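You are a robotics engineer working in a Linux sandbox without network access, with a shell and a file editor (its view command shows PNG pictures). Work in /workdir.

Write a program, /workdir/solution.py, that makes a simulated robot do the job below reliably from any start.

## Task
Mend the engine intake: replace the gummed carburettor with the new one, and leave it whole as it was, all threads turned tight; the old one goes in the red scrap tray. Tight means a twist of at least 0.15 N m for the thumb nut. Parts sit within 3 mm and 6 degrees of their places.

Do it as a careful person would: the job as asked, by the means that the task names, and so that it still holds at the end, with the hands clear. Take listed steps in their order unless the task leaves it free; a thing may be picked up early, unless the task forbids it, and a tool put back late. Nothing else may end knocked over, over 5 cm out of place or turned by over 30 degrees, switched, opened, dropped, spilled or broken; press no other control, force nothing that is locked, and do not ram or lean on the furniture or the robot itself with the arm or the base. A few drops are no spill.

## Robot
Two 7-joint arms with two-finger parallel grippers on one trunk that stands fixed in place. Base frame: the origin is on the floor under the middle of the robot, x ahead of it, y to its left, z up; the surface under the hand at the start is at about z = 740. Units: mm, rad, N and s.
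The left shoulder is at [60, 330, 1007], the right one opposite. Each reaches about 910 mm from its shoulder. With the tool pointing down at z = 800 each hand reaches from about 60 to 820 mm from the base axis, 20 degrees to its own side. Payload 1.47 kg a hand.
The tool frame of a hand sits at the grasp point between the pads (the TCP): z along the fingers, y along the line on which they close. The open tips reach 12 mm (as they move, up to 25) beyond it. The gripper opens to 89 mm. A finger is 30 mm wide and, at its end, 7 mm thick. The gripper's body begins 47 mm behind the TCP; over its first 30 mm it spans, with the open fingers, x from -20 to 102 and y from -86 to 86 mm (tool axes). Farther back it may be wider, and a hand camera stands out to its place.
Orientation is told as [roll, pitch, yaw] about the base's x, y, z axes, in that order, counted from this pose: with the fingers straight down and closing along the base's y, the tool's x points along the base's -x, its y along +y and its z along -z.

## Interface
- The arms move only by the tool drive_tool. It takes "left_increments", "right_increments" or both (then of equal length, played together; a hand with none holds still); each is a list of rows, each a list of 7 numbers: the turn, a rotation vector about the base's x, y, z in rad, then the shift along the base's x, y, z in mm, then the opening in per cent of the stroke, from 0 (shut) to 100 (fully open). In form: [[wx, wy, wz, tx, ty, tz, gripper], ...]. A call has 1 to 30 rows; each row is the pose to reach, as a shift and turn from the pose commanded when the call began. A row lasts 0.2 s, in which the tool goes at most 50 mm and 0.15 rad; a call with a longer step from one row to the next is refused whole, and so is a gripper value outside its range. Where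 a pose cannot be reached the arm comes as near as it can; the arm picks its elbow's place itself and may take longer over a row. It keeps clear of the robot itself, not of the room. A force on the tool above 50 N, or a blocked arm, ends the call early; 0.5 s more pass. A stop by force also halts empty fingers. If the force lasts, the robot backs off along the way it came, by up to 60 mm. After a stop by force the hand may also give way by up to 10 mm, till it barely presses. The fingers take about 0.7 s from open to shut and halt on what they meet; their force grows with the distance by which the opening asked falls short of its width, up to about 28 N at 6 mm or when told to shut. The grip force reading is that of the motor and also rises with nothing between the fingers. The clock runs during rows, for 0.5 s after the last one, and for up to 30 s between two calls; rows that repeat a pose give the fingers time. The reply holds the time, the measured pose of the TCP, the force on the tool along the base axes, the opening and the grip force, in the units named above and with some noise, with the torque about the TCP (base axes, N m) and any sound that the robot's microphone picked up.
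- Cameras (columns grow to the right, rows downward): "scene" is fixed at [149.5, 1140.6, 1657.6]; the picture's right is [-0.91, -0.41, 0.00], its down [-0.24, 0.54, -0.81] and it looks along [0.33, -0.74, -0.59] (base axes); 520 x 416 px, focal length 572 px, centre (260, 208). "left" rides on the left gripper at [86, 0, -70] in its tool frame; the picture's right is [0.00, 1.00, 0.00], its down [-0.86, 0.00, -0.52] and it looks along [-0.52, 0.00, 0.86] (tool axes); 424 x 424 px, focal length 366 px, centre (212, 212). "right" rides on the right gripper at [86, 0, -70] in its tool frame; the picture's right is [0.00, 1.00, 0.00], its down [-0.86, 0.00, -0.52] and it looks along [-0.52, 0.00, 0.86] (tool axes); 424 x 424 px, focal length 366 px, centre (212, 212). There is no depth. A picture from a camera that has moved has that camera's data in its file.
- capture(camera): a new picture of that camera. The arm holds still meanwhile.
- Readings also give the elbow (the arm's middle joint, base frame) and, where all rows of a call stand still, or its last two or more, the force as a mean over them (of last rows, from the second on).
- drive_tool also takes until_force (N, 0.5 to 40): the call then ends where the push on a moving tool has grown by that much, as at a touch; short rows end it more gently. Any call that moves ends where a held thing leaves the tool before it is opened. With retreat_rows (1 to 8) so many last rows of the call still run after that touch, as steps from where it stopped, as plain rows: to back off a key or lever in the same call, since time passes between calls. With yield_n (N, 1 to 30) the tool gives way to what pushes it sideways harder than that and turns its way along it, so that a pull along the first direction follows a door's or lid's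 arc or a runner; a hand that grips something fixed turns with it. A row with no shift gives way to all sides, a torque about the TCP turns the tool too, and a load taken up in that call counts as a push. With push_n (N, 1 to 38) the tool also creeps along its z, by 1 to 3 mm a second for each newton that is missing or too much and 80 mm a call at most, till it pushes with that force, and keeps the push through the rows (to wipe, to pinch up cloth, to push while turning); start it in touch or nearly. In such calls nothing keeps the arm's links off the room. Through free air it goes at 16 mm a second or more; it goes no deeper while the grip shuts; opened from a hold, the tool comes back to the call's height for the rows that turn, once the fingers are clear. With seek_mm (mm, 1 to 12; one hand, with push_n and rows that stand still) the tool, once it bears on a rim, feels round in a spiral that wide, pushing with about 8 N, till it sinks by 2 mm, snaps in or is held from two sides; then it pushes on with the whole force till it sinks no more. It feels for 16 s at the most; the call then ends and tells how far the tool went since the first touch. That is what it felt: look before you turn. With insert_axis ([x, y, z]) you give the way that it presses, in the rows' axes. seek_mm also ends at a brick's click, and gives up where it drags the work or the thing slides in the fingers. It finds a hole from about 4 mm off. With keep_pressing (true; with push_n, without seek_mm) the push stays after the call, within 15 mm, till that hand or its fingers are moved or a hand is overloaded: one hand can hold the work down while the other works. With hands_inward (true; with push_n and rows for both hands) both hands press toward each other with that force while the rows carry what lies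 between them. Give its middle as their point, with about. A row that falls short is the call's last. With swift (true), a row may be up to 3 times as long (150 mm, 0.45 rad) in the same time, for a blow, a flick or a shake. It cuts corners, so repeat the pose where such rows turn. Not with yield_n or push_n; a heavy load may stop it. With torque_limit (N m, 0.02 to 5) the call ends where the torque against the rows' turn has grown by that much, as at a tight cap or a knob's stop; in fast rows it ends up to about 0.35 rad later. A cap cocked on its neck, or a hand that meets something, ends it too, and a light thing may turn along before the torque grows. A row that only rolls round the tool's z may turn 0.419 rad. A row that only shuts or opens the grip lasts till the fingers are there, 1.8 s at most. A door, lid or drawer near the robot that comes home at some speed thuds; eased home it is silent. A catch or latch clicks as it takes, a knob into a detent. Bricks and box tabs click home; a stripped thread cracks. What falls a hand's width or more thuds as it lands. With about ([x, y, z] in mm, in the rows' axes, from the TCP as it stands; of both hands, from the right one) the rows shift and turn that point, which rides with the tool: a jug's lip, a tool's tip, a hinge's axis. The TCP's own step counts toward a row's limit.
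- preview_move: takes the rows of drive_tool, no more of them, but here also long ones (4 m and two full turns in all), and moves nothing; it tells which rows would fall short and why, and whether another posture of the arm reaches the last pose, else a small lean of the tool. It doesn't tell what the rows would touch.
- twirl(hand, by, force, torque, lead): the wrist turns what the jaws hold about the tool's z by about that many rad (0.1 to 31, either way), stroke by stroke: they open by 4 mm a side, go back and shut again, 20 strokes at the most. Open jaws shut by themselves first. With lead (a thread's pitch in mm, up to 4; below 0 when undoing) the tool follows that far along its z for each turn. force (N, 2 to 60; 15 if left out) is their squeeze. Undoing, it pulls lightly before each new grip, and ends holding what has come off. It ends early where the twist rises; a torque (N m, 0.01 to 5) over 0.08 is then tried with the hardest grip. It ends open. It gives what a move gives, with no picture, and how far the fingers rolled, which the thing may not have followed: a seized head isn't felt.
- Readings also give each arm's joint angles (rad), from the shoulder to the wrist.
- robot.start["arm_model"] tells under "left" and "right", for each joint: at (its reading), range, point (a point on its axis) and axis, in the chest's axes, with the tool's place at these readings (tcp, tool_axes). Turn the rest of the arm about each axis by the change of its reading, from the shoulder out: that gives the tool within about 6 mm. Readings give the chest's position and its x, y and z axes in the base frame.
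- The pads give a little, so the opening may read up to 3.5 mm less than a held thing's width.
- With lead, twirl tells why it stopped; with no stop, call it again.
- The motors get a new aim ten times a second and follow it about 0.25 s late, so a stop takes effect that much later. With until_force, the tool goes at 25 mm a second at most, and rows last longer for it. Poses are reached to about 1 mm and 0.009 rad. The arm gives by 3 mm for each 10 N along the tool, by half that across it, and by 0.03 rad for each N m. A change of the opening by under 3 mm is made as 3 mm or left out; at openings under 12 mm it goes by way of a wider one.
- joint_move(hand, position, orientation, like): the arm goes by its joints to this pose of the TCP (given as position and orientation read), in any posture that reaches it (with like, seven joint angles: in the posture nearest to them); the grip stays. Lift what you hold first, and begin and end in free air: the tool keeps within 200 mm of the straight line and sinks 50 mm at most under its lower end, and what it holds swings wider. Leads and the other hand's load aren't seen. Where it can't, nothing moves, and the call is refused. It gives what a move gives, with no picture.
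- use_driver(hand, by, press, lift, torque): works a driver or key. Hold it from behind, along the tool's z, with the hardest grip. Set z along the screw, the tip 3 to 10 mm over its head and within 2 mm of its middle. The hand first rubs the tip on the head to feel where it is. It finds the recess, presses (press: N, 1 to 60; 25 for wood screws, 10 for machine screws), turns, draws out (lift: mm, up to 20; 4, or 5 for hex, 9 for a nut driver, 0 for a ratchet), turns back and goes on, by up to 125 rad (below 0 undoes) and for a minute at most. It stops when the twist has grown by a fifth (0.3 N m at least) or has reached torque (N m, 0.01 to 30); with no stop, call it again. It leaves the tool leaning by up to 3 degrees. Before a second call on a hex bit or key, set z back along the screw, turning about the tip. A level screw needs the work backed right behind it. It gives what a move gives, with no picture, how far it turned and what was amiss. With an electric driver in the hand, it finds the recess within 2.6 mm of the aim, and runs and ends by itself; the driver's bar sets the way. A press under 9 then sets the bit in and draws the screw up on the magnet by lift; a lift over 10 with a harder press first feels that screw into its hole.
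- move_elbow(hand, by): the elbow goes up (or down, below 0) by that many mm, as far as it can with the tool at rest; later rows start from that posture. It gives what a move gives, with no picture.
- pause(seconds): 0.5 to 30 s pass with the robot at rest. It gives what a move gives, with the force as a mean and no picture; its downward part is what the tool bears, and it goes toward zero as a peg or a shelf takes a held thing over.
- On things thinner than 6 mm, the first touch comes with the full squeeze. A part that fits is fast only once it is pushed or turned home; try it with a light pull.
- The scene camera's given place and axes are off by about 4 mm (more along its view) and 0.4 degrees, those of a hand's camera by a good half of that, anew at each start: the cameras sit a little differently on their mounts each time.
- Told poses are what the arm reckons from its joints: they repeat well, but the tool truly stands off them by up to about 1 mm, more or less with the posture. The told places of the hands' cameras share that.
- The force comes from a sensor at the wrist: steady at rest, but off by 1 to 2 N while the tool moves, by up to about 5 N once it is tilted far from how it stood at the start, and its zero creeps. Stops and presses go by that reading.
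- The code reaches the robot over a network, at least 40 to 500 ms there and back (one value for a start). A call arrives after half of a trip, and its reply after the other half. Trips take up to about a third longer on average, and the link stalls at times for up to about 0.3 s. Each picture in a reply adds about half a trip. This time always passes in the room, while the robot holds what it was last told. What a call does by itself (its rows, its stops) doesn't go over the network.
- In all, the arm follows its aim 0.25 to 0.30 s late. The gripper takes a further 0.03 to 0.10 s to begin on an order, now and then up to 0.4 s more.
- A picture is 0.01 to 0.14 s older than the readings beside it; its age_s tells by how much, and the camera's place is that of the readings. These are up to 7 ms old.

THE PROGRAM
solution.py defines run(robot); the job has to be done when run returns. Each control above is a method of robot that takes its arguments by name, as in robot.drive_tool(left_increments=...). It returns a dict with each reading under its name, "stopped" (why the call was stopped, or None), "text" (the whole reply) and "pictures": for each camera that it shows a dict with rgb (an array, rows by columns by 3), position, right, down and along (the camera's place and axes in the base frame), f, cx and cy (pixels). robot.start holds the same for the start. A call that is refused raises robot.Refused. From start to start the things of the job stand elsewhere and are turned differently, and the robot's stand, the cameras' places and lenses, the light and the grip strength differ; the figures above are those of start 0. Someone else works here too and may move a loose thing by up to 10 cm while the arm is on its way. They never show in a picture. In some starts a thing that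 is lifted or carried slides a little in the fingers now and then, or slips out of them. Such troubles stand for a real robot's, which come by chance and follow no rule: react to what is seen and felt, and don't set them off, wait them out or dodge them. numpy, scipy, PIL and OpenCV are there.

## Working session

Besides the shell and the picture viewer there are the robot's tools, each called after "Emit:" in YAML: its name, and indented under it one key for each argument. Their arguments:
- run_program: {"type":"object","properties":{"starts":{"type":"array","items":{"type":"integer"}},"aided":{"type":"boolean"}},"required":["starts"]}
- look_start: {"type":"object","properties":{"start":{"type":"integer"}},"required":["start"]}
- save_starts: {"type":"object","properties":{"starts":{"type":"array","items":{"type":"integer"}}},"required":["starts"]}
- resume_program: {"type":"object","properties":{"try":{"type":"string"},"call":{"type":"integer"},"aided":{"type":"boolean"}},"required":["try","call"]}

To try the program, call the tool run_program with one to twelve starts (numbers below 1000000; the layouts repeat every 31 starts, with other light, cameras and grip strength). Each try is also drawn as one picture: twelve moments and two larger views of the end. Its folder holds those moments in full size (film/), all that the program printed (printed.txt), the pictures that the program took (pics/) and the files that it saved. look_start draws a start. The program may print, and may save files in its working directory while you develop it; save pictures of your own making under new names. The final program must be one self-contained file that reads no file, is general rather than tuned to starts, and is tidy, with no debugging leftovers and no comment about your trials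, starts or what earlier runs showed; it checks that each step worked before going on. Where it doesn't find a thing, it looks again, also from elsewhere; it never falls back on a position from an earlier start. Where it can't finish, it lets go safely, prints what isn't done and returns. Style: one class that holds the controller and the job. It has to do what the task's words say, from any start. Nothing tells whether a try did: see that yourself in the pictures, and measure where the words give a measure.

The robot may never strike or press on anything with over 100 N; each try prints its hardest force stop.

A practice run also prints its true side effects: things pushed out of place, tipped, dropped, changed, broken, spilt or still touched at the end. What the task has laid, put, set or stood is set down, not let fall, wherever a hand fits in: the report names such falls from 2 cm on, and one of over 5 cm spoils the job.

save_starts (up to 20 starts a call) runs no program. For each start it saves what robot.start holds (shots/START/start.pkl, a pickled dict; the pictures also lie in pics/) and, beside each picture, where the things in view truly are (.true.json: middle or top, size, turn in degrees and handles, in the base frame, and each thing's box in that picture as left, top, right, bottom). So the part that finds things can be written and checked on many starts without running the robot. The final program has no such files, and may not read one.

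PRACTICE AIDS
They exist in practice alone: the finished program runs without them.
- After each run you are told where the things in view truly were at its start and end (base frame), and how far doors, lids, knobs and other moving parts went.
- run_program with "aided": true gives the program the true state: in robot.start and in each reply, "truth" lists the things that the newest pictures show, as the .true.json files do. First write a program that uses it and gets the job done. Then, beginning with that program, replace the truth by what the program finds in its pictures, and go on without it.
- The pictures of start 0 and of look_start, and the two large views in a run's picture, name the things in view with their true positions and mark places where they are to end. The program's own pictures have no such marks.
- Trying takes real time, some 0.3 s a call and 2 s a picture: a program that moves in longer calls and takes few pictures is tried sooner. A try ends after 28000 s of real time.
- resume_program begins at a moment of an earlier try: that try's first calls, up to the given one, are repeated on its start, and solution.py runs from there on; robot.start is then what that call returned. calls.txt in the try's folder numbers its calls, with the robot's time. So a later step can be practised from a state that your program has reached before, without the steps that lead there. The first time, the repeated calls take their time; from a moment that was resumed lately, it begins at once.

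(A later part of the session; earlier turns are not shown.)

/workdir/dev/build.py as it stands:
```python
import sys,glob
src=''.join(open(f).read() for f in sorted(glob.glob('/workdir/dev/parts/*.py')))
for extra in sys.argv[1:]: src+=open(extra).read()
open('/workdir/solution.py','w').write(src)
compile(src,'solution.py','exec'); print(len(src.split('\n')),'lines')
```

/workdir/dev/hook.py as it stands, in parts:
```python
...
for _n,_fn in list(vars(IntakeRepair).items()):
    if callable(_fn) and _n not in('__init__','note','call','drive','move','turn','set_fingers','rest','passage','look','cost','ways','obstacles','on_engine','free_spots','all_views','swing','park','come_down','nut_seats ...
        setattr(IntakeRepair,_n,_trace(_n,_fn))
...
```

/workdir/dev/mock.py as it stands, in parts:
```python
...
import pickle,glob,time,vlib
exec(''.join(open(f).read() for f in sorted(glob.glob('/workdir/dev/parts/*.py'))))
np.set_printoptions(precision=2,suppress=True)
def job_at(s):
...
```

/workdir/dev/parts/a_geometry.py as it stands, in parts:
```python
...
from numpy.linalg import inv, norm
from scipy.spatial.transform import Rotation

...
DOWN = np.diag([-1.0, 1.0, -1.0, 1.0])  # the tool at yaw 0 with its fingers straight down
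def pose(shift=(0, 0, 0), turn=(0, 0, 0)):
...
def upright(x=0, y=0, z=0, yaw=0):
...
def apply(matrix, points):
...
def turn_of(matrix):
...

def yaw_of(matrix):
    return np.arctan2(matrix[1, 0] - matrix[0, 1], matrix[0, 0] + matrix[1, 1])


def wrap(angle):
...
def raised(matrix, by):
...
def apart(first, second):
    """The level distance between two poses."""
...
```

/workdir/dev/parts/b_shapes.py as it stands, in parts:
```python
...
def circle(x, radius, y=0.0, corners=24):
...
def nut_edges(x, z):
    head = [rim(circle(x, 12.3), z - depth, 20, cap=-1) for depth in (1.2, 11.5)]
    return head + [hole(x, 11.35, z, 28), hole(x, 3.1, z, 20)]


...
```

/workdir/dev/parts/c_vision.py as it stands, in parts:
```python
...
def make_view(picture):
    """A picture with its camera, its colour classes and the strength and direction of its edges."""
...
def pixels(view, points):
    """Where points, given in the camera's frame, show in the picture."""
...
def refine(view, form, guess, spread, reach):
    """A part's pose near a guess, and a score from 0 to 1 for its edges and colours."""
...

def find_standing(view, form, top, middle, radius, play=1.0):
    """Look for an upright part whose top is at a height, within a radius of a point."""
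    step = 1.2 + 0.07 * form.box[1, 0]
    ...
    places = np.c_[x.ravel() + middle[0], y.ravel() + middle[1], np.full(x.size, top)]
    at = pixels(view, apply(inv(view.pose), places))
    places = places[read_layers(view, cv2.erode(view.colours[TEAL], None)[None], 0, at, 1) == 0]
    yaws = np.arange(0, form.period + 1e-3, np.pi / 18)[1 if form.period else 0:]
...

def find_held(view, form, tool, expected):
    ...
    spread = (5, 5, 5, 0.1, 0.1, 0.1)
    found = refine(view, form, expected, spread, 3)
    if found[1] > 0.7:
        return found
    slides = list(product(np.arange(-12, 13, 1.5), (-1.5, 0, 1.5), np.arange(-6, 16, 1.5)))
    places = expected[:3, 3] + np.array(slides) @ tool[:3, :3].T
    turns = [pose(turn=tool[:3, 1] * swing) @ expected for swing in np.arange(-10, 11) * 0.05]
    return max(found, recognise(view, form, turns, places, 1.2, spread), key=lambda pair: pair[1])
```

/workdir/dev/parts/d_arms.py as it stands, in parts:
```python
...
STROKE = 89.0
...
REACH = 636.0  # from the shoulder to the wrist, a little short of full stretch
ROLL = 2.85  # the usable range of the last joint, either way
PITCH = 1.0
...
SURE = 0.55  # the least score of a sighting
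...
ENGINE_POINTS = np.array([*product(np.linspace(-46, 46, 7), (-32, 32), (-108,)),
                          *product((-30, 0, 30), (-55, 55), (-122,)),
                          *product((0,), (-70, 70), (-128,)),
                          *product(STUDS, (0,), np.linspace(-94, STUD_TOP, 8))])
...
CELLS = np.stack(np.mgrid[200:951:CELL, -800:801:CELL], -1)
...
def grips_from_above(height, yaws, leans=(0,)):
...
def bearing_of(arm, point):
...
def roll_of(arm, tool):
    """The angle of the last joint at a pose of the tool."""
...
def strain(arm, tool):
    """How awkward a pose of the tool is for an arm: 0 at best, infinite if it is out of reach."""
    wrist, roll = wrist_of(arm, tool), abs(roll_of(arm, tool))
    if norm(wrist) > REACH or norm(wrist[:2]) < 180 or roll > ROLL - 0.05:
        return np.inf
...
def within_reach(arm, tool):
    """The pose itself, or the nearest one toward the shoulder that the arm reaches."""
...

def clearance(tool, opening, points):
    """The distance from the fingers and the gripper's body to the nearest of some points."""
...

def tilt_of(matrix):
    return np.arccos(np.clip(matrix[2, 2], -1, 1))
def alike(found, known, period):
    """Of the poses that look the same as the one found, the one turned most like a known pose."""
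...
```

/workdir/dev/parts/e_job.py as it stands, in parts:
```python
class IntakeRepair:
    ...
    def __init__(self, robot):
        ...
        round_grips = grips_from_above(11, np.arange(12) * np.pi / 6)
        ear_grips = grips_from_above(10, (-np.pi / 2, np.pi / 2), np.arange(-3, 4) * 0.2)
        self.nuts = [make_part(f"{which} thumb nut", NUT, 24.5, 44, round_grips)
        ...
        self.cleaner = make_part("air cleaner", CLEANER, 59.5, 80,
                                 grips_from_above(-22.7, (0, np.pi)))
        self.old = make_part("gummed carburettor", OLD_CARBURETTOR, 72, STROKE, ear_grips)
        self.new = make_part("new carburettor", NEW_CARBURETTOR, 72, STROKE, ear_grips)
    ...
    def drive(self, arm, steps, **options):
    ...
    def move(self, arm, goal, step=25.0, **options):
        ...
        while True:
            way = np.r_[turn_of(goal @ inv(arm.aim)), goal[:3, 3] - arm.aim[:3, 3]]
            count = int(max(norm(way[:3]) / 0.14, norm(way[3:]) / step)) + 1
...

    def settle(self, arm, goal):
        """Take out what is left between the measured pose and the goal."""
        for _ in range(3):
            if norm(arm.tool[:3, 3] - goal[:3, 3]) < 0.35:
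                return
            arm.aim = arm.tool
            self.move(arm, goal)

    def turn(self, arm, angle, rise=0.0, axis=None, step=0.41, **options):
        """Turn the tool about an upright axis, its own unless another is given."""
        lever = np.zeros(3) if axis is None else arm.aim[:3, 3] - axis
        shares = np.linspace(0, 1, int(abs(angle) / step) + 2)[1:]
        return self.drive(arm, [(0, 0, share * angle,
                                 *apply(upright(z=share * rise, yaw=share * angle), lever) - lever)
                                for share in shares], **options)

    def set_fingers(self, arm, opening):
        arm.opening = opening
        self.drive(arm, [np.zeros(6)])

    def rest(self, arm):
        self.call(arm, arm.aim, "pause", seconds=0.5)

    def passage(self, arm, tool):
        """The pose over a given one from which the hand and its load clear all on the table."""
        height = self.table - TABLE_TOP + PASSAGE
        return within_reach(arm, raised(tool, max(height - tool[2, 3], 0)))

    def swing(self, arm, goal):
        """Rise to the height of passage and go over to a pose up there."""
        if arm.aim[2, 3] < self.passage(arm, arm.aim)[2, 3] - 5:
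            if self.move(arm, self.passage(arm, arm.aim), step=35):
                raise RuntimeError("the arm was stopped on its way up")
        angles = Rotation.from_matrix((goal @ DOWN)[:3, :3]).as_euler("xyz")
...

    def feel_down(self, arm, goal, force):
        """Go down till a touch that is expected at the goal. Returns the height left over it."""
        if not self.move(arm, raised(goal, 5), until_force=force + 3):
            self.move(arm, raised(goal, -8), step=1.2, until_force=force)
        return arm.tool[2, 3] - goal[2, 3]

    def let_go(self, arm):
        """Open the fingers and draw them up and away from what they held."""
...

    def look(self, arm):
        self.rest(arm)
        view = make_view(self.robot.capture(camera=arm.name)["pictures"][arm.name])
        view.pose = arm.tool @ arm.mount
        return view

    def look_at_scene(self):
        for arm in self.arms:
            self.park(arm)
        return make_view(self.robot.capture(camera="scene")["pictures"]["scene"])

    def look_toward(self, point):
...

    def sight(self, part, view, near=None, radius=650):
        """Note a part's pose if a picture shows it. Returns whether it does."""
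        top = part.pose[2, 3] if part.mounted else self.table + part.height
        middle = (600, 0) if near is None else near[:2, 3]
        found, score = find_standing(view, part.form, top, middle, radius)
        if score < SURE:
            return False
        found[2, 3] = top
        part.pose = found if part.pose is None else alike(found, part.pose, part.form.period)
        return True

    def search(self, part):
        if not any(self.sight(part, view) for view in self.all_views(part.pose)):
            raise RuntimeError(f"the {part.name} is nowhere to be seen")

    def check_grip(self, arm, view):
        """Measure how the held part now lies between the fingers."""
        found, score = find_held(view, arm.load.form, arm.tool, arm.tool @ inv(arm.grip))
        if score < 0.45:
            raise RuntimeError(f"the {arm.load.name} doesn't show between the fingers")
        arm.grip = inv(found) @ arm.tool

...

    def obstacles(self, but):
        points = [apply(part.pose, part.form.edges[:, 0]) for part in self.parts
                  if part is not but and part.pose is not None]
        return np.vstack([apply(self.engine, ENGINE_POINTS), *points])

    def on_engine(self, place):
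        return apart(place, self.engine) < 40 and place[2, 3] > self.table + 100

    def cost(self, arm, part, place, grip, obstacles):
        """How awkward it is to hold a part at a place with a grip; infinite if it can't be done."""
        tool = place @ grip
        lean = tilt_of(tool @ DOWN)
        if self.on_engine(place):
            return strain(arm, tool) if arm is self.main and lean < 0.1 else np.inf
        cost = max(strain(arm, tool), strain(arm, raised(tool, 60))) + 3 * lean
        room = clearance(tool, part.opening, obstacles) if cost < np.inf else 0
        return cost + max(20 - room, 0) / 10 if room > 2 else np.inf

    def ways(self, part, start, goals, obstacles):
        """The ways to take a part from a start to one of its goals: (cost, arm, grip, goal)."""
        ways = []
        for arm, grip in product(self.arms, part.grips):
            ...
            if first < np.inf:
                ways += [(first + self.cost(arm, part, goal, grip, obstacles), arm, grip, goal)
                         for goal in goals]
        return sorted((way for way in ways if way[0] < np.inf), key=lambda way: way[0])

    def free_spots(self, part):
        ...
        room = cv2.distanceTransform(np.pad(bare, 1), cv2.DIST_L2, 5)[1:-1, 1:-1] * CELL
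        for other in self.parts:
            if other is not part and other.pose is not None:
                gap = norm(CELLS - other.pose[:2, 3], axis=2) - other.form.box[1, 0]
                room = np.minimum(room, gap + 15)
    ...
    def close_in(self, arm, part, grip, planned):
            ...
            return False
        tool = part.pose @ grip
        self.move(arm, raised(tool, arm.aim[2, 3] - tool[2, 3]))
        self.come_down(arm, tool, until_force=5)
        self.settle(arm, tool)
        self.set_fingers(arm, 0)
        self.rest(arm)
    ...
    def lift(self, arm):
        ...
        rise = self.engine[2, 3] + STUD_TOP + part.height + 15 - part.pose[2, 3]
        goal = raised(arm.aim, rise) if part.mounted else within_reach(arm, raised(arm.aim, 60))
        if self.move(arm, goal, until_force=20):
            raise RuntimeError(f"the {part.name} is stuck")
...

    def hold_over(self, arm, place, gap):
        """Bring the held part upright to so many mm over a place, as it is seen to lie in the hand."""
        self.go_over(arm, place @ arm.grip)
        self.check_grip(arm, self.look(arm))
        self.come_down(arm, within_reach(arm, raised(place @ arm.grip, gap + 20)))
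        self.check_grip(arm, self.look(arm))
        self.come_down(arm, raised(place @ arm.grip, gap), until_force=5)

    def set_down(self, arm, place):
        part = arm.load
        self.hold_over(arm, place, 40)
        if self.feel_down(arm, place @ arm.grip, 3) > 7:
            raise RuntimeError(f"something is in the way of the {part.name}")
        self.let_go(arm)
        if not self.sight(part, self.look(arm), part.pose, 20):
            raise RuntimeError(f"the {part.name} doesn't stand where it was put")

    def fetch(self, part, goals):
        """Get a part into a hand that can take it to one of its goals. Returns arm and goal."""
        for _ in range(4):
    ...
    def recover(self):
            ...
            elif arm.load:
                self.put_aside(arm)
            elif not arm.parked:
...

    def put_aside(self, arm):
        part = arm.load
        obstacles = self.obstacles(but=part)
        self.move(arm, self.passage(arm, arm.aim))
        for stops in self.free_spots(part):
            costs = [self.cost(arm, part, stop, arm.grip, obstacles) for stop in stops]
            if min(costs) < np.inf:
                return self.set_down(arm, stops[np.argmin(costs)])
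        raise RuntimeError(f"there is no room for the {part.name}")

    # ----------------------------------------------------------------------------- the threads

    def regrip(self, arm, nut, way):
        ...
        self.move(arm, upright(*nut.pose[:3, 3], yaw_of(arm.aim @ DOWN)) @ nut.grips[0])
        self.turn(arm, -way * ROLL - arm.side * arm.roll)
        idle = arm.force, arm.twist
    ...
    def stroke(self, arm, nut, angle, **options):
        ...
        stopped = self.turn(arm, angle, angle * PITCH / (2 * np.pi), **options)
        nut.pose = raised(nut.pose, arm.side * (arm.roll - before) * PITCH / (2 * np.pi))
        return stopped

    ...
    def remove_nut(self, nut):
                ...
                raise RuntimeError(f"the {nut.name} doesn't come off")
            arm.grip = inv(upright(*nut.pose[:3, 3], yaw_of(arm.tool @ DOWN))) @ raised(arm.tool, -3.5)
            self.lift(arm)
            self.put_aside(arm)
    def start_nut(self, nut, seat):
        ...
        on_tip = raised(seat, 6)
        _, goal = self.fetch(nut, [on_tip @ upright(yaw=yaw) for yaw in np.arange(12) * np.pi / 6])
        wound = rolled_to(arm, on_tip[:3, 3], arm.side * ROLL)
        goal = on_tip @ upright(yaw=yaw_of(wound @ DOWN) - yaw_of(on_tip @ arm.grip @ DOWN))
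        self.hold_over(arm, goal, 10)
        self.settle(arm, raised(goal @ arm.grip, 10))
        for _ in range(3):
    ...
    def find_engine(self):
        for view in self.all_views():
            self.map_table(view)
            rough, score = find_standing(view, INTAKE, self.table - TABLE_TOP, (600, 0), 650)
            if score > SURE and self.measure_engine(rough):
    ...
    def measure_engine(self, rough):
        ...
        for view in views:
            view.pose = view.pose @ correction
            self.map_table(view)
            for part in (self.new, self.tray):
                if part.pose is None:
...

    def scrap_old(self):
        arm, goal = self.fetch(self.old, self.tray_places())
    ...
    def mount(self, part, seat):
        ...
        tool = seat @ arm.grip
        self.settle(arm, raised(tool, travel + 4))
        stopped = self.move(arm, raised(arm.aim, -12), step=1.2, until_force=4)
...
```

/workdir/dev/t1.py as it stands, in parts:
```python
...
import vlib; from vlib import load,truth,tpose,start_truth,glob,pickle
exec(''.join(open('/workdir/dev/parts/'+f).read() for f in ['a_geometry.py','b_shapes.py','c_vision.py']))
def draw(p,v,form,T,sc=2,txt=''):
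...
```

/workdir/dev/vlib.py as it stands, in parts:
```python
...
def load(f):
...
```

```bash
cd /workdir; for s in 8 9 17; do echo == $s; grep -B12 "left the tool" runs/016_start$s/log.txt | grep -E " \. |TRUE" | cut -c1-250 | sed 's/  */ /g; s/; the commanded.*//' | tail -6; done; echo; grep -B14 "fingers missed" runs/016_start5/log.txt | head -15| cut -c1-170| sed 's/  */ /g'; grep -v "^#" runs/016_start9/calls.txt | sed -n 21,24p | cut -c1-200
```

```text
== 8
 118.5 #89 . drive l 1 [399.5, 120.3, 800.2] [0.004, 0.0, 2.618] F [0.3, -0.1, 0.1] T 0.02 w 71.9 q 0.068 0.03 
 119.7 #90 . pause l 0 [399.5, 120.3, 800.2] [0.004, 0.0, 2.618] F [0.2, -0.3, 0.1] T 0.01 w 71.9 q 0.068 0.03 
 122.8 #91 . drive l 3 {'until_force': 20} [399.9, 120.6, 860.3] [0.004, 0.0, 2.618] F [0.1, -0.1, -1.7] T 0.01 w 71.9 q 0.072 0.017 
 123.9 #92 . pause l 0 [399.7, 120.3, 859.8] [0.004, -0.002, 2.618] F [0.1, -0.1, -1.7] T 0.0 w 71.9 q 0.072 0.017 
 123.9 #93 TRUE new carburettor [409.0, 115.0, 825.0] 59.0 0
 126.5 #94 . drive l 8 [399.9, 120.5, 1039.4] [0.002, 0.002, 2.617] F [0.3, -0.1, -0.3] T 0.0 w 6.4 q 0.007 0.024 ['heard: thud', 'stopped in row 8 (left hand): the held thing left the tool
== 9
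 22.1 #18 . drive l 1 [588.1, 178.7, 800.2] [-0.003, 0.398, 2.79] F [-1.3, 0.2, 0.8] T 0.01 w 72.0 q 0.023 -0.194 
 23.2 #19 . pause l 0 [588.1, 178.7, 800.2] [-0.003, 0.398, 2.79] F [-1.4, 0.2, 0.6] T 0.01 w 72.0 q 0.023 -0.194 
 26.2 #20 . drive l 3 {'until_force': 20} [587.7, 178.8, 859.4] [-0.003, 0.398, 2.79] F [-1.2, 0.3, -1.3] T 0.01 w 72.0 q -0.009 -0.159 
 27.2 #21 . pause l 0 [587.8, 178.6, 860.2] [-0.002, 0.398, 2.79] F [-1.2, 0.4, -1.3] T 0.01 w 72.0 q -0.009 -0.159 
 27.2 #22 TRUE new carburettor [596.0, 175.0, 825.0] 69.0 1
 30.0 #23 . drive l 8 [588.2, 179.0, 1040.1] [-0.003, 0.4, 2.79] F [-1.3, 0.4, 0.4] T -0.02 w 42.4 q -0.016 -0.103 ['heard: thud', 'stopped in row 8 (left hand): the held thing left the tool
== 17
 194.2 #159 . drive r 2 {'until_force': 5} [390.8, -19.0, 799.7] [0.003, 0.002, -2.093] F [0.1, 0.2, -0.1] T 0.0 w 88.9 q 0.035 -0.281 
 196.1 #160 . drive r 1 [390.8, -18.9, 800.1] [0.003, 0.002, -2.093] F [0.0, 0.3, 0.1] T -0.01 w 72.0 q 0.035 -0.281 
 197.2 #161 . pause r 0 [390.8, -18.9, 800.1] [0.003, 0.002, -2.093] F [0.1, 0.3, 0.0] T 0.0 w 72.0 q 0.035 -0.281 
 200.3 #162 . drive r 3 {'until_force': 20} [390.9, -19.5, 860.3] [0.003, 0.004, -2.093] F [-0.2, 0.1, -1.9] T -0.01 w 72.0 q 0.044 -0.288 
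 201.5 #163 . pause r 0 [390.8, -19.5, 860.1] [0.003, 0.002, -2.093] F [-0.1, 0.1, -1.9] T -0.01 w 72.0 q 0.044 -0.288 
 204.2 #165 . drive r 8 [390.6, -19.6, 1040.2] [0.0, -0.002, -2.093] F [-0.4, 0.3, -0.1] T -0.01 w 0.0 q 0.059 -0.3 ['heard: thud', 'stopped in row 8 (right hand): the held thing left the tool

 70.0 #47 . drive l 8 [489.7, -149.2, 844.9] [-0.005, -0.002, 2.099] F [0.0, -0.2, 0.5] T 0.0 w 88.7 q 0.03 -0.187 
 71.3 #48 . pause l 0 [489.8, -149.3, 845.2] [-0.005, -0.002, 2.099] F [-0.1, 0.0, 0.2] T 0.0 w 88.7 q 0.03 -0.187 
 71.3 #49 capture left 13
 71.3 #49 > sight new carburettor view (489.6 -149.6 790.0 y30.1 t0.0) 10
 71.3 #49 ~ find_standing (490.4 -150.0 787.2 y30.1 t0.0) 0.73 0.1s
 71.3 #49 < sight True (490.4 -150.0 790.0 y30.1 t0.0)
 72.8 #50 . drive l 1 [490.6, -150.0, 845.0] [-0.005, -0.002, 2.099] F [-0.2, -0.2, 0.3] T 0.0 w 88.7 q 0.03 -0.187 
 75.5 #51 . drive l 2 {'until_force': 5} [490.1, -150.0, 799.4] [-0.005, -0.002, 2.099] F [-0.2, -0.2, 0.3] T 0.01 w 88.7 q 0.031 -0.183 
 75.5 #51 > settle left (490.4 -150.0 800.0 y120.1 t0.0)
 76.5 #52 . drive l 1 [490.9, -149.7, 800.9] [0.003, 0.0, 2.089] F [-0.3, -0.2, 0.5] T 0.0 w 88.7 q 0.038 -0.199 
 77.5 #53 . drive l 1 [490.0, -150.4, 799.4] [0.004, 0.0, 2.1] F [-0.2, 0.0, 0.2] T 0.0 w 88.7 q 0.037 -0.188 
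 78.5 #54 . drive l 1 [491.2, -149.6, 800.8] [0.004, 0.0, 2.1] F [-0.1, -0.4, 0.2] T 0.01 w 88.7 q 0.037 -0.19 
 80.2 #55 . drive l 1 [490.7, -149.9, 800.6] [-0.002, -0.002, 2.095] F [-0.3, -0.2, 0.3] T 0.0 w 0.0 q 0.035 -0.188 
 81.4 #56 . pause l 0 [490.8, -149.9, 800.6] [-0.002, -0.002, 2.095] F [-0.2, -0.3, 0.4] T 0.0 w 0.0 q 0.035 -0.188 
 81.4 #56 !! close_in the fingers missed the new carburettor
21 27.2 s pause
22 27.3 s capture
23 30.0 s drive_tool
24 31.6 s drive_tool
```

```bash
cd /workdir; python3 - <<'E'
import re
def sub(f,a,b,n=1):
    s=open(f).read(); assert s.count(a)>=1,(f,a); open(f,'w').write(s.replace(a,b) if n==0 else s.replace(a,b,n))
B,C,D,J=['dev/parts/'+x for x in('b_shapes.py','c_vision.py','d_arms.py','e_job.py')]
sub(B,'circle(x, 12.3)','circle(x, 12.5)'); sub(B,'11.35','11.5')
sub(C,'''def find_standing(view, form, top, middle, radius, play=1.0):
    """Look for an upright part whose top is at a height, within a radius of a point."""''','''def find_standing(view, form, top, middle, radius, play=1.0, taken=()):
    """Look for an upright part whose top is at a height, round a point but off the taken ones."""''')
sub(C,'''    at = pixels(view, apply(inv(view.pose), places))
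''','''    for point in taken:
        places = places[norm(places[:, :2] - point, axis=1) > 18]
    at = pixels(view, apply(inv(view.pose), places))
''')
sub(C,'''    found = refine(view, form, expected, spread, 3)
    if found[1] > 0.7:
        return found
''','''    found = refine(view, form, expected, spread, 3)
    if norm((inv(expected) @ found[0])[2, :2]) < 0.04:
        found = refine(view, form, expected, (5, 5, 2, 1e-6, 1e-6, 0.1), 3)
    if found[1] > 0.65:
        return found
''')
sub(D,'ROLL = 2.85','ROLL = 2.8')
sub(D,'roll > ROLL - 0.05','roll > ROLL + 0.01')
s=open(D).read(); a=s.index('def clearance'); b=s.index('def tilt_of')
open(D,'w').write(s[:a]+'''def clearance(frame, boxes, points):
    """The distance from some boxes, each given by two corners in a frame, to the nearest point."""
    points = apply(inv(frame), points)
    return min(np.maximum(low - points, points - high).max(1).min() for low, high in boxes)


def hand_boxes(opening):
    """The finger tips, the finger links and the gripper's body in the tool's frame."""
    tips, links = opening / 2 + 8, opening / 2 + 20
    return np.array([[(-15, -tips, -15), (15, tips, tips_at(opening))],
                     [(-15, -links, -47), (15, links, -15)], [(-30, -86, -250), (102, 86, -47)]])


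def tips_at(opening):
    """How far the finger tips reach beyond the TCP."""
    return np.sqrt(55 ** 2 - (opening / 2 - 9) ** 2) - 30


def path_between(arm, start, goal):
    """Poses along the straight line between two, turning the way that the last joint allows."""
    ends = []
    for tool, roll in ((start, arm.roll), (goal, roll_of(arm, goal))):
        yaw = bearing_of(arm, tool[:3, 3]) + arm.side * (roll + np.pi)
        yaw += wrap(yaw_of(tool @ DOWN) - yaw)
        ends.append(np.r_[tool[:3, 3], yaw, turn_of(upright(yaw=-yaw) @ tool @ DOWN)])
    change = ends[1] - ends[0]
    count = int(max(norm(change[:3]) / 25, norm(change[3:]) / 0.13)) + 2
    return [upright(*step[:4]) @ pose(turn=step[4:]) @ DOWN for step in np.linspace(*ends, count)]


'''+s[b:])
s=open(J).read()
def rep(name,new):
    global s
    a=s.index('    def %s('%name); m=re.compile(r'\n    (def |# ---)|\n\ndef ').search(s,a+10); s=s[:a]+(new.strip('\n')+'\n' if new.strip() else '')+s[m.start()+(0 if new.strip() else 1):]
s=s.replace('''grips_from_above(-22.7, (0, np.pi)))''','''grips_from_above(-26.5, (0, np.pi)))''').replace('72, STROKE, ear','72, 85, ear').replace('grips_from_above(10, (-np.pi','grips_from_above(9, (-np.pi')
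rep('settle','''
    def settle(self, arm, goal):
        """Take out what is left sideways between the measured pose and the goal."""
        for _ in range(4):
            if apart(arm.tool, goal) > 0.5:
                self.move(arm, upright(*0.6 * (goal - arm.tool)[:2, 3]) @ arm.aim)

    def follow(self, arm, path):
        """Pass through poses that lie close together, except in height."""
        poses = []
        for before, after in zip([arm.aim, *path], path):
            count = int(norm(after[:3, 3] - before[:3, 3]) / 30) + 1
            poses += [pose((before - after)[:3, 3] * left / count) @ after
                      for left in reversed(range(count))]
        for first in range(0, len(poses), 20):
            if self.drive(arm, [way_between(arm.aim, each) for each in poses[first:first + 20]]):
                raise RuntimeError("the arm was stopped on its way")

    def carry(self, arm, goal):
        """Take the load to a pose, high enough over all that stands on the way."""
        obstacles = self.obstacles(but=arm.load)
        path = path_between(arm, arm.aim, goal)
        heights = []
        for tool in path:
            while min(clearance(tool, hand_boxes(arm.width), obstacles),
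                      clearance(tool @ inv(arm.grip), [arm.load.form.box], obstacles)) < 12:
                tool = raised(tool, 6)
            heights.append(tool[2, 3])
        heights = np.minimum(np.maximum.accumulate(heights), np.maximum.accumulate(heights[::-1])[::-1])
        heights = maximum_filter1d(heights, 3)
        self.follow(arm, [*(within_reach(arm, raised(tool, height - tool[2, 3]))
                            for tool, height in zip(path, heights)), goal])
''')
s=s.replace('way = np.r_[turn_of(goal @ inv(arm.aim)), goal[:3, 3] - arm.aim[:3, 3]]','way = way_between(arm.aim, goal)')
rep('feel_down','''
    def feel_down(self, arm, goal, force):
        """Go down till a touch that is expected at the goal. Returns the height left over it."""
        if not self.move(arm, raised(goal, 6), until_force=force + 3):
            self.move(arm, raised(goal, -10), step=1.2, until_force=force)
        return arm.tool[2, 3] - goal[2, 3]
''')
rep('look','''
    def look(self, arm):
        self.rest(arm)
        view = make_view(self.robot.capture(camera=arm.name)["pictures"][arm.name])
        view.pose = arm.tool @ arm.mount
        self.map_table(view)
        return view
''')
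rep('sight','''
    def sight(self, part, view, near=None, radius=650):
        """Note a part's pose if a picture shows it standing. Returns whether it does."""
        top = part.pose[2, 3] if part.mounted else self.table + part.height
        middle = (600, 0) if near is None else near[:2, 3]
        twins = [other.pose[:2, 3] for other in self.parts
                 if other is not part and other.form is part.form]
        found, score = find_standing(view, part.form, top, middle, radius, taken=twins)
        if score < SURE:
            return False
        found[2, 3] = top if part.mounted or part is self.tray else self.floor_at(found) + part.height
        part.pose = found if part.pose is None else alike(found, part.pose, part.form.period)
        return True

    def floor_at(self, place):
        """The height of what a thing stands on at a place: the tray, the engine's plate or the table."""
        for frame, half, height in ((self.tray.pose, (69, 54), 4), (self.engine, (85, 60), 6)):
            if frame is not None and (abs((inv(frame) @ place)[:2, 3]) < half).all():
                return self.table + height
        return self.table
''')
rep('obstacles','''
    def obstacles(self, but):
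        """Points on all known things, and high over the parts of the table that were never seen."""
        things = [part for part in self.parts if part.pose is not None]
        hidden = CELLS[cv2.erode(1 - self.bare.astype(np.uint8), np.ones((9, 9))) > 0][::5]
        for place in [self.engine, *(part.pose for part in things)]:
            hidden = hidden[norm(hidden - place[:2, 3], axis=1) > 160]
        return np.vstack([apply(self.engine, ENGINE_POINTS),
                          np.c_[hidden, np.full(len(hidden), self.table + 265)],
                          *(apply(part.pose, part.form.edges[::2, 0])
                            for part in things if part is not but)])
''')
rep('cost','''
    def cost(self, arm, part, place, grip, obstacles):
        """How awkward it is to hold a part at a place with a grip; infinite if it can't be done."""
        tool = place @ grip
        lean = tilt_of(tool @ DOWN)
        if self.on_engine(place):
            return strain(arm, tool) if arm is self.main and lean < 0.15 else np.inf
        cost = max(strain(arm, tool), strain(arm, raised(tool, 50))) + 3 * lean
        if cost == np.inf:
            return cost
        room = clearance(tool, hand_boxes(part.opening), obstacles)
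        return cost + max(15 - room, 0) / 5 if room > -3 else np.inf
''')
s=s.replace('''                ways += [(first + self.cost(arm, part, goal, grip, obstacles), arm, grip, goal)
                         for goal in goals]''','''                ways += [(first + self.cost(arm, part, goal, grip, obstacles)
                          + 0.1 * abs(roll_of(arm, goal @ grip) - roll_of(arm, start @ grip)),
                          arm, grip, goal) for goal in goals]''')
s=s.replace('''        tool = part.pose @ grip
        self.move(arm, raised(tool, arm.aim[2, 3] - tool[2, 3]))
        self.come_down(arm, tool, until_force=5)
        self.settle(arm, tool)
''','''        tool = part.pose @ grip
        tool = raised(tool, max(self.table + tips_at(part.width) - tool[2, 3], 0))
        self.move(arm, raised(tool, arm.aim[2, 3] - tool[2, 3]))
        self.come_down(arm, tool, until_force=5)
''')
s=s.replace('within_reach(arm, raised(arm.aim, 60))\n        if self.move','within_reach(arm, raised(arm.aim, 25))\n        if self.move')
rep('hold_over','''
    def hold_over(self, arm, place, gap):
        """Bring the held part to so many mm over a place, as it is seen to lie in the hand."""
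        self.carry(arm, raised(place @ arm.grip, gap + 12))
        self.check_grip(arm, self.look(arm))
        self.come_down(arm, raised(place @ arm.grip, gap), until_force=5)
''')
rep('set_down','''
    def set_down(self, arm, place):
        part = arm.load
        self.hold_over(arm, place, 25)
        if self.feel_down(arm, place @ arm.grip, 3) > 12:
            self.move(arm, raised(arm.aim, 25))
            raise RuntimeError(f"something is in the way of the {part.name}")
        self.let_go(arm)
        if not self.sight(part, self.look(arm), part.pose, 20):
            raise RuntimeError(f"the {part.name} doesn't stand where it was put")
''')
rep('put_aside','''
    def put_aside(self, arm):
        part = arm.load
        obstacles = self.obstacles(but=part)
        for stops in self.free_spots(part):
            costs = [self.cost(arm, part, stop, arm.grip, obstacles)
                     + 0.1 * abs(roll_of(arm, stop @ arm.grip) - arm.roll) for stop in stops]
            if min(costs) < np.inf:
                return self.set_down(arm, stops[np.argmin(costs)])
        raise RuntimeError(f"there is no room for the {part.name}")
''')
s=s.replace('self.turn(arm, -way * ROLL - arm.side * arm.roll)','self.turn(arm, -way * ROLL - arm.side * (arm.roll + wrap(roll_of(arm, arm.aim) - arm.roll)))')
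s=s.replace('''        nut.pose = raised(nut.pose, arm.side * (arm.roll - before) * PITCH / (2 * np.pi))
''','''        turned = arm.side * (arm.roll - before) if stopped else angle
        nut.pose = raised(nut.pose, turned * PITCH / (2 * np.pi))
''')
s=s.replace('''            arm.grip = inv(upright(*nut.pose[:3, 3], yaw_of(arm.tool @ DOWN))) @ raised(arm.tool, -3.5)
''','')
s=s.replace('''        _, goal = self.fetch(nut, [on_tip @ upright(yaw=yaw) for yaw in np.arange(12) * np.pi / 6])
''','''        self.fetch(nut, [on_tip])
''').replace('self.hold_over(arm, goal, 10)\n        self.settle(arm, raised(goal @ arm.grip, 10))','self.hold_over(arm, goal, 7)\n        self.settle(arm, goal @ arm.grip)')
s=s.replace('self.settle(arm, raised(tool, travel + 4))','self.settle(arm, tool)')
rep('scrap_old','''
    def old_is_scrapped(self):
        self.search(self.tray)
        if not self.old.mounted:
            self.search(self.old)
        middle = inv(self.tray.pose) @ self.old.pose @ upright(y=-9)
        return not self.old.mounted and (abs(middle[:2, 3]) < (55, 40)).all()

    def scrap_old(self):
        for _ in range(3):
            if self.old_is_scrapped():
                return
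            self.set_down(*self.fetch(self.old, self.tray_places()))
        raise RuntimeError("the gummed carburettor doesn't get into the tray")
''')
s=s.replace('''        for view in self.all_views():
            self.map_table(view)
''','''        for view in self.all_views():
''').replace('''        return make_view(self.robot.capture(camera="scene")["pictures"]["scene"])
''','''        view = make_view(self.robot.capture(camera="scene")["pictures"]["scene"])
        self.map_table(view)
        return view
''').replace('''            view.pose = view.pose @ correction
            self.map_table(view)
''','''            view.pose = view.pose @ correction
''')
open(J,'w').write(s)
A='dev/parts/a_geometry.py'
sub(A,'from scipy.spatial','from scipy.ndimage import maximum_filter1d\nfrom scipy.spatial')
sub(A,'def yaw_of','''def way_between(start, goal):
    """The turn and the shift, in the base frame, that lead from one pose to another."""
    return np.r_[turn_of(goal @ inv(start)), goal[:3, 3] - start[:3, 3]]


def yaw_of''')
sub('dev/hook.py',"'go_over','stroke'","'go_over','stroke','floor_at','follow'")
E
cat > dev/t8.py <<'E'
from mock import *
print([round(tips_at(w),1) for w in (0,25,59,72,89)])
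for s in range(31):
    j=job_at(s); j.bare[:]=True; j.bare[:3]=False; t0=time.time(); o='%2d %s'%(s,j.main.name)
    j.old.pose=j.seat; j.old.mounted=True
    for p,goals in((j.old,j.tray_places()),(j.new,[j.seat])):
        try:
            a,g,goal=j.plan(p,goals); T=p.pose@g
            o+=' | %s %s lean %.1f room %.0f'%(a.name,'direct' if any(goal is x for x in goals) else goal[:2,3],tilt_of(T@DOWN),clearance(T,hand_boxes(85),j.obstacles(p)))
        except RuntimeError as e: o+=' | FAIL'
        j.old.pose=j.tray_places()[0]; j.old.mounted=False
    print(o,'%.1fs'%(time.time()-t0))
E
python3 dev/t8.py; python3 dev/build.py dev/hook.py
```

```text
[np.float64(24.3), np.float64(24.9), np.float64(21.0), np.float64(17.9), np.float64(12.0)]
 0 left | left direct lean 0.0 room -13 | left direct lean 0.0 room 42 0.0s
 1 right | right [ 640. -280.] lean 0.0 room -13 | right [ 670. -300.] lean 0.2 room 44 1.1s
 2 right | right [ 610. -180.] lean 0.0 room -13 | right direct lean 0.0 room 6 0.6s
 3 left | left direct lean 0.0 room -13 | FAIL 15.2s
 4 right | right [ 610. -140.] lean 0.0 room -13 | left [ 610. -140.] lean 0.2 room 18 0.7s
 5 right | right [620. -90.] lean 0.0 room -13 | left [620. -90.] lean 0.0 room 52 0.5s
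 6 right | right direct lean 0.0 room -13 | right direct lean 0.0 room 55 0.0s
 7 right | right direct lean 0.0 room -13 | right [ 660. -180.] lean 0.6 room 7 0.2s
 8 left | left direct lean 0.0 room -13 | left direct lean 0.0 room 41 0.0s
 9 right | right [510. -20.] lean 0.0 room -13 | left [510. -20.] lean 0.0 room 51 1.2s
10 right | right direct lean 0.0 room -13 | left [ 570. -120.] lean 0.6 room 21 0.7s
11 right | right [ 650. -160.] lean 0.0 room -13 | left [ 650. -160.] lean 0.6 room 7 0.7s
12 right | right [ 510. -120.] lean 0.0 room -13 | right direct lean 0.0 room 48 0.7s
13 right | right direct lean 0.0 room -13 | right [600. -90.] lean 0.4 room 15 0.4s
14 right | right direct lean 0.0 room -13 | right direct lean 0.0 room 44 0.0s
15 right | right [540. -90.] lean 0.0 room -13 | right direct lean 0.0 room 12 0.5s
16 right | right [ 660. -200.] lean 0.0 room -13 | right [ 620. -180.] lean 0.2 room 1 0.6s
17 right | right [510. -20.] lean 0.0 room -13 | right direct lean 0.0 room 44 0.7s
18 right | right [500. -40.] lean 0.0 room -13 | right direct lean 0.0 room 21 0.8s
19 left | left direct lean 0.0 room -13 | left direct lean 0.0 room 39 0.0s
20 left | left direct lean 0.0 room -13 | left direct lean 0.0 room 122 0.0s
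21 left | left direct lean 0.0 room -13 | left direct lean 0.0 room 9 0.0s
22 left | left direct lean 0.0 room -13 | left direct lean 0.0 room 40 0.0s
23 right | right direct lean 0.0 room -13 | right direct lean 0.0 room 39 0.0s
24 right | right [560. -70.] lean 0.0 room -13 | left [560. -70.] lean 0.0 room 44 1.0s
25 left | left direct lean 0.0 room -13 | left [560. 130.] lean 0.6 room 34 0.5s
26 left | left direct lean 0.0 room -13 | left direct lean 0.0 room 3 0.0s
27 right | right [520. -10.] lean 0.0 room -13 | right direct lean 0.0 room 31 0.3s
28 right | right [560. -70.] lean 0.0 room -13 | right direct lean 0.0 room 71 0.5s
29 right | right [ 660. -180.] lean 0.0 room -13 | left [ 610. -140.] lean 0.6 room 32 0.5s
30 right | right [570. -60.] lean 0.0 room -13 | right direct lean 0.0 room 44 0.4s
1170 lines
```

```bash
cd /workdir; python3 - <<'E'
J='dev/parts/e_job.py'; s=open(J).read()
s=s.replace('''        for other in self.parts:
            if other is not part and other.pose is not None:
                gap''','''        room = np.minimum(room, norm(CELLS - self.engine[:2, 3], axis=2) - 70)
        for other in self.parts:
            if other is not part and other.pose is not None:
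                gap''')
open(J,'w').write(s)
E
python3 dev/build.py dev/hook.py
```

```text
1171 lines
```

Emit:
run_program:
  starts: [1,2,8,9]
  aided: true

```text
start 1: the program ran to its end; ended at 667 s after 407 calls; force stops 0; side effects: none; picture: runs/017_start1/film.png
truly, at the start (base frame, mm): heat insulator middle [670.0, -220.0, 809.0], turned -90.0 degrees; new carburettor middle [745.0, -101.0, 765.0], turned -60.0 degrees; filter base middle [670.0, -220.0, 874.0], turned -90.0 degrees; air cleaner cover middle [670.0, -220.0, 891.0], turned -90.0 degrees; thumb nut middle [670.0, -193.0, 919.0], turned -90.0 degrees; thumb nut middle [670.0, -247.0, 919.0], turned -90.0 degrees; gummed carburettor middle [661.0, -220.0, 841.0], turned -90.0 degrees; red scrap tray top [642.0, 172.0, 744.0], turned -95.0 degrees
truly, at the end (base frame, mm): heat insulator middle [670.0, -220.0, 809.0], turned -90.0 degrees; new carburettor middle [661.0, -220.0, 841.0], turned -90.0 degrees; filter base middle [525.0, -286.0, 748.0], turned -89.0 degrees; paper element middle [525.0, -286.0, 763.0], turned -89.0 degrees; foam sleeve middle [526.0, -286.0, 761.0], turned -89.0 degrees; air cleaner cover middle [665.0, -220.0, 869.0], turned -90.0 degrees; thumb nut middle [591.0, -40.0, 749.0], turned -20.0 degrees; thumb nut middle [480.0, -170.0, 749.0], turned -18.0 degrees; gummed carburettor middle [642.0, 151.0, 769.0], turned -51.0 degrees
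Trouble: the air cleaner doesn't show on its seat.
Trouble: the air cleaner is nowhere to be seen.
Trouble: the air cleaner is nowhere to be seen.
Trouble: the air cleaner is nowhere to be seen.
take
    self.search(part)
    ~~~~~~~~~~~^^^^^^
  File "solution.py", line 1149, in f
    try: r=fn(self,*a,**k)
           ~~^^^^^^^^^^^^^
  File "solution.py", line 687, in search
    raise RuntimeError(f"the {part.name} is nowhere to be seen")
RuntimeError: the air cleaner is nowhere to be seen

t=667 engine (669.5 -218.8 910.7 y90.0 t0.0)

start 2: the program ran to its end; ended at 766 s after 469 calls; force stops 0; side effects: none; picture: runs/017_start2/film.png
truly, at the start (base frame, mm): heat insulator middle [570.0, -120.0, 809.0], turned -90.0 degrees; new carburettor middle [446.0, -95.0, 765.0], turned 172.0 degrees; filter base middle [570.0, -120.0, 874.0], turned -90.0 degrees; air cleaner cover middle [570.0, -120.0, 891.0], turned -90.0 degrees; thumb nut middle [570.0, -93.0, 919.0], turned -90.0 degrees; thumb nut middle [570.0, -147.0, 919.0], turned -90.0 degrees; gummed carburettor middle [561.0, -120.0, 841.0], turned -90.0 degrees; red scrap tray top [687.0, 135.0, 744.0], turned -88.0 degrees
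truly, at the end (base frame, mm): heat insulator middle [571.0, -120.0, 809.0], turned -90.0 degrees; new carburettor middle [562.0, -120.0, 841.0], turned -90.0 degrees; filter base middle [570.0, -120.0, 874.0], turned -90.0 degrees; air cleaner cover middle [571.0, -120.0, 890.0], turned -90.0 degrees; thumb nut middle [570.0, -93.0, 919.0], turned 77.0 degrees; thumb nut middle [570.0, -147.0, 919.0], turned 97.0 degrees; gummed carburettor middle [700.0, 133.0, 769.0], turned -87.0 degrees; red scrap tray top [687.0, 135.0, 744.0], turned -88.0 degrees
Trouble: the gummed carburettor slipped out of the fingers.
Trouble: the new carburettor slipped out of the fingers.
t=766 engine (569.8 -120.6 909.5 y89.9 t0.0)

start 8: the program ran to its end; ended at 510 s after 290 calls; force stops 0; side effects: ci nut on the floor; picture: runs/017_start8/film.png
truly, at the start (base frame, mm): heat insulator middle [570.0, 80.0, 809.0], turned -90.0 degrees; new carburettor middle [675.0, 215.0, 765.0], turned 92.0 degrees; filter base middle [570.0, 80.0, 874.0], turned -90.0 degrees; air cleaner cover middle [570.0, 80.0, 891.0], turned -90.0 degrees; thumb nut middle [570.0, 107.0, 919.0], turned -90.0 degrees; thumb nut middle [570.0, 53.0, 919.0], turned -90.0 degrees; gummed carburettor middle [561.0, 80.0, 841.0], turned -90.0 degrees; red scrap tray top [439.0, 452.0, 744.0], turned -107.0 degrees; scrap tray middle [439.0, 452.0, 757.0], turned -107.0 degrees
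truly, at the end (base frame, mm): heat insulator middle [570.0, 80.0, 809.0], turned -90.0 degrees; new carburettor middle [562.0, 79.0, 841.0], turned -90.0 degrees; filter base middle [570.0, 80.0, 874.0], turned -90.0 degrees; air cleaner cover middle [570.0, 80.0, 891.0], turned -90.0 degrees; thumb nut middle [390.0, 159.0, 749.0], turned -52.0 degrees; gummed carburettor middle [444.0, 454.0, 769.0], turned -106.0 degrees; red scrap tray top [439.0, 452.0, 744.0], turned -107.0 degrees
Trouble: the first thumb nut slipped out of the fingers.
Trouble: no hand can take the first thumb nut where it has to go.
Trouble: no hand can take the first thumb nut where it has to go.
Trouble: no hand can take the first thumb nut where it has to go.
~~~~~^^^^^^^^^^^^^
  File "solution.py", line 1149, in f
    try: r=fn(self,*a,**k)
           ~~^^^^^^^^^^^^^
  File "solution.py", line 766, in plan
    raise RuntimeError(f"no hand can take the {part.name} where it has to go")
RuntimeError: no hand can take the first thumb nut where it has to go

t=510 engine (570.2 80.0 910.0 y90.2 t0.0)

start 9: the program ran to its end; ended at 653 s after 392 calls; force stops 0; side effects: none; picture: runs/017_start9/film.png
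truly, at the start (base frame, mm): heat insulator middle [570.0, -20.0, 809.0], turned -90.0 degrees; new carburettor middle [596.0, 174.0, 765.0], turned 70.0 degrees; filter base middle [570.0, -20.0, 874.0], turned -90.0 degrees; air cleaner cover middle [570.0, -20.0, 891.0], turned -90.0 degrees; thumb nut middle [570.0, 7.0, 919.0], turned -90.0 degrees; thumb nut middle [570.0, -47.0, 919.0], turned -90.0 degrees; gummed carburettor middle [561.0, -20.0, 841.0], turned -90.0 degrees; red scrap tray top [529.0, 368.0, 744.0], turned -123.0 degrees; scrap tray middle [529.0, 368.0, 757.0], turned -123.0 degrees
truly, at the end (base frame, mm): heat insulator middle [570.0, -20.0, 809.0], turned -90.0 degrees; new carburettor middle [421.0, 265.0, 770.0], turned -24.0 degrees; filter base middle [449.0, -180.0, 748.0], turned -120.0 degrees; air cleaner cover middle [449.0, -180.0, 765.0], turned -120.0 degrees; thumb nut middle [390.0, 60.0, 749.0], turned -27.0 degrees; thumb nut middle [381.0, -70.0, 749.0], turned -19.0 degrees; gummed carburettor middle [535.0, 366.0, 769.0], turned -33.0 degrees; leaflet middle [737.0, -334.0, 873.0], turned -70.0 degrees
Trouble: the new carburettor slipped out of the fingers.
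Trouble: the new carburettor is nowhere to be seen.
Trouble: the new carburettor is nowhere to be seen.
Trouble: the new carburettor is nowhere to be seen.

    self.search(part)
    ~~~~~~~~~~~^^^^^^
  File "solution.py", line 1149, in f
    try: r=fn(self,*a,**k)
           ~~^^^^^^^^^^^^^
  File "solution.py", line 687, in search
    raise RuntimeError(f"the {part.name} is nowhere to be seen")
RuntimeError: the new carburettor is nowhere to be seen

t=653 engine (570.0 -20.1 910.4 y89.8 t0.0)
```

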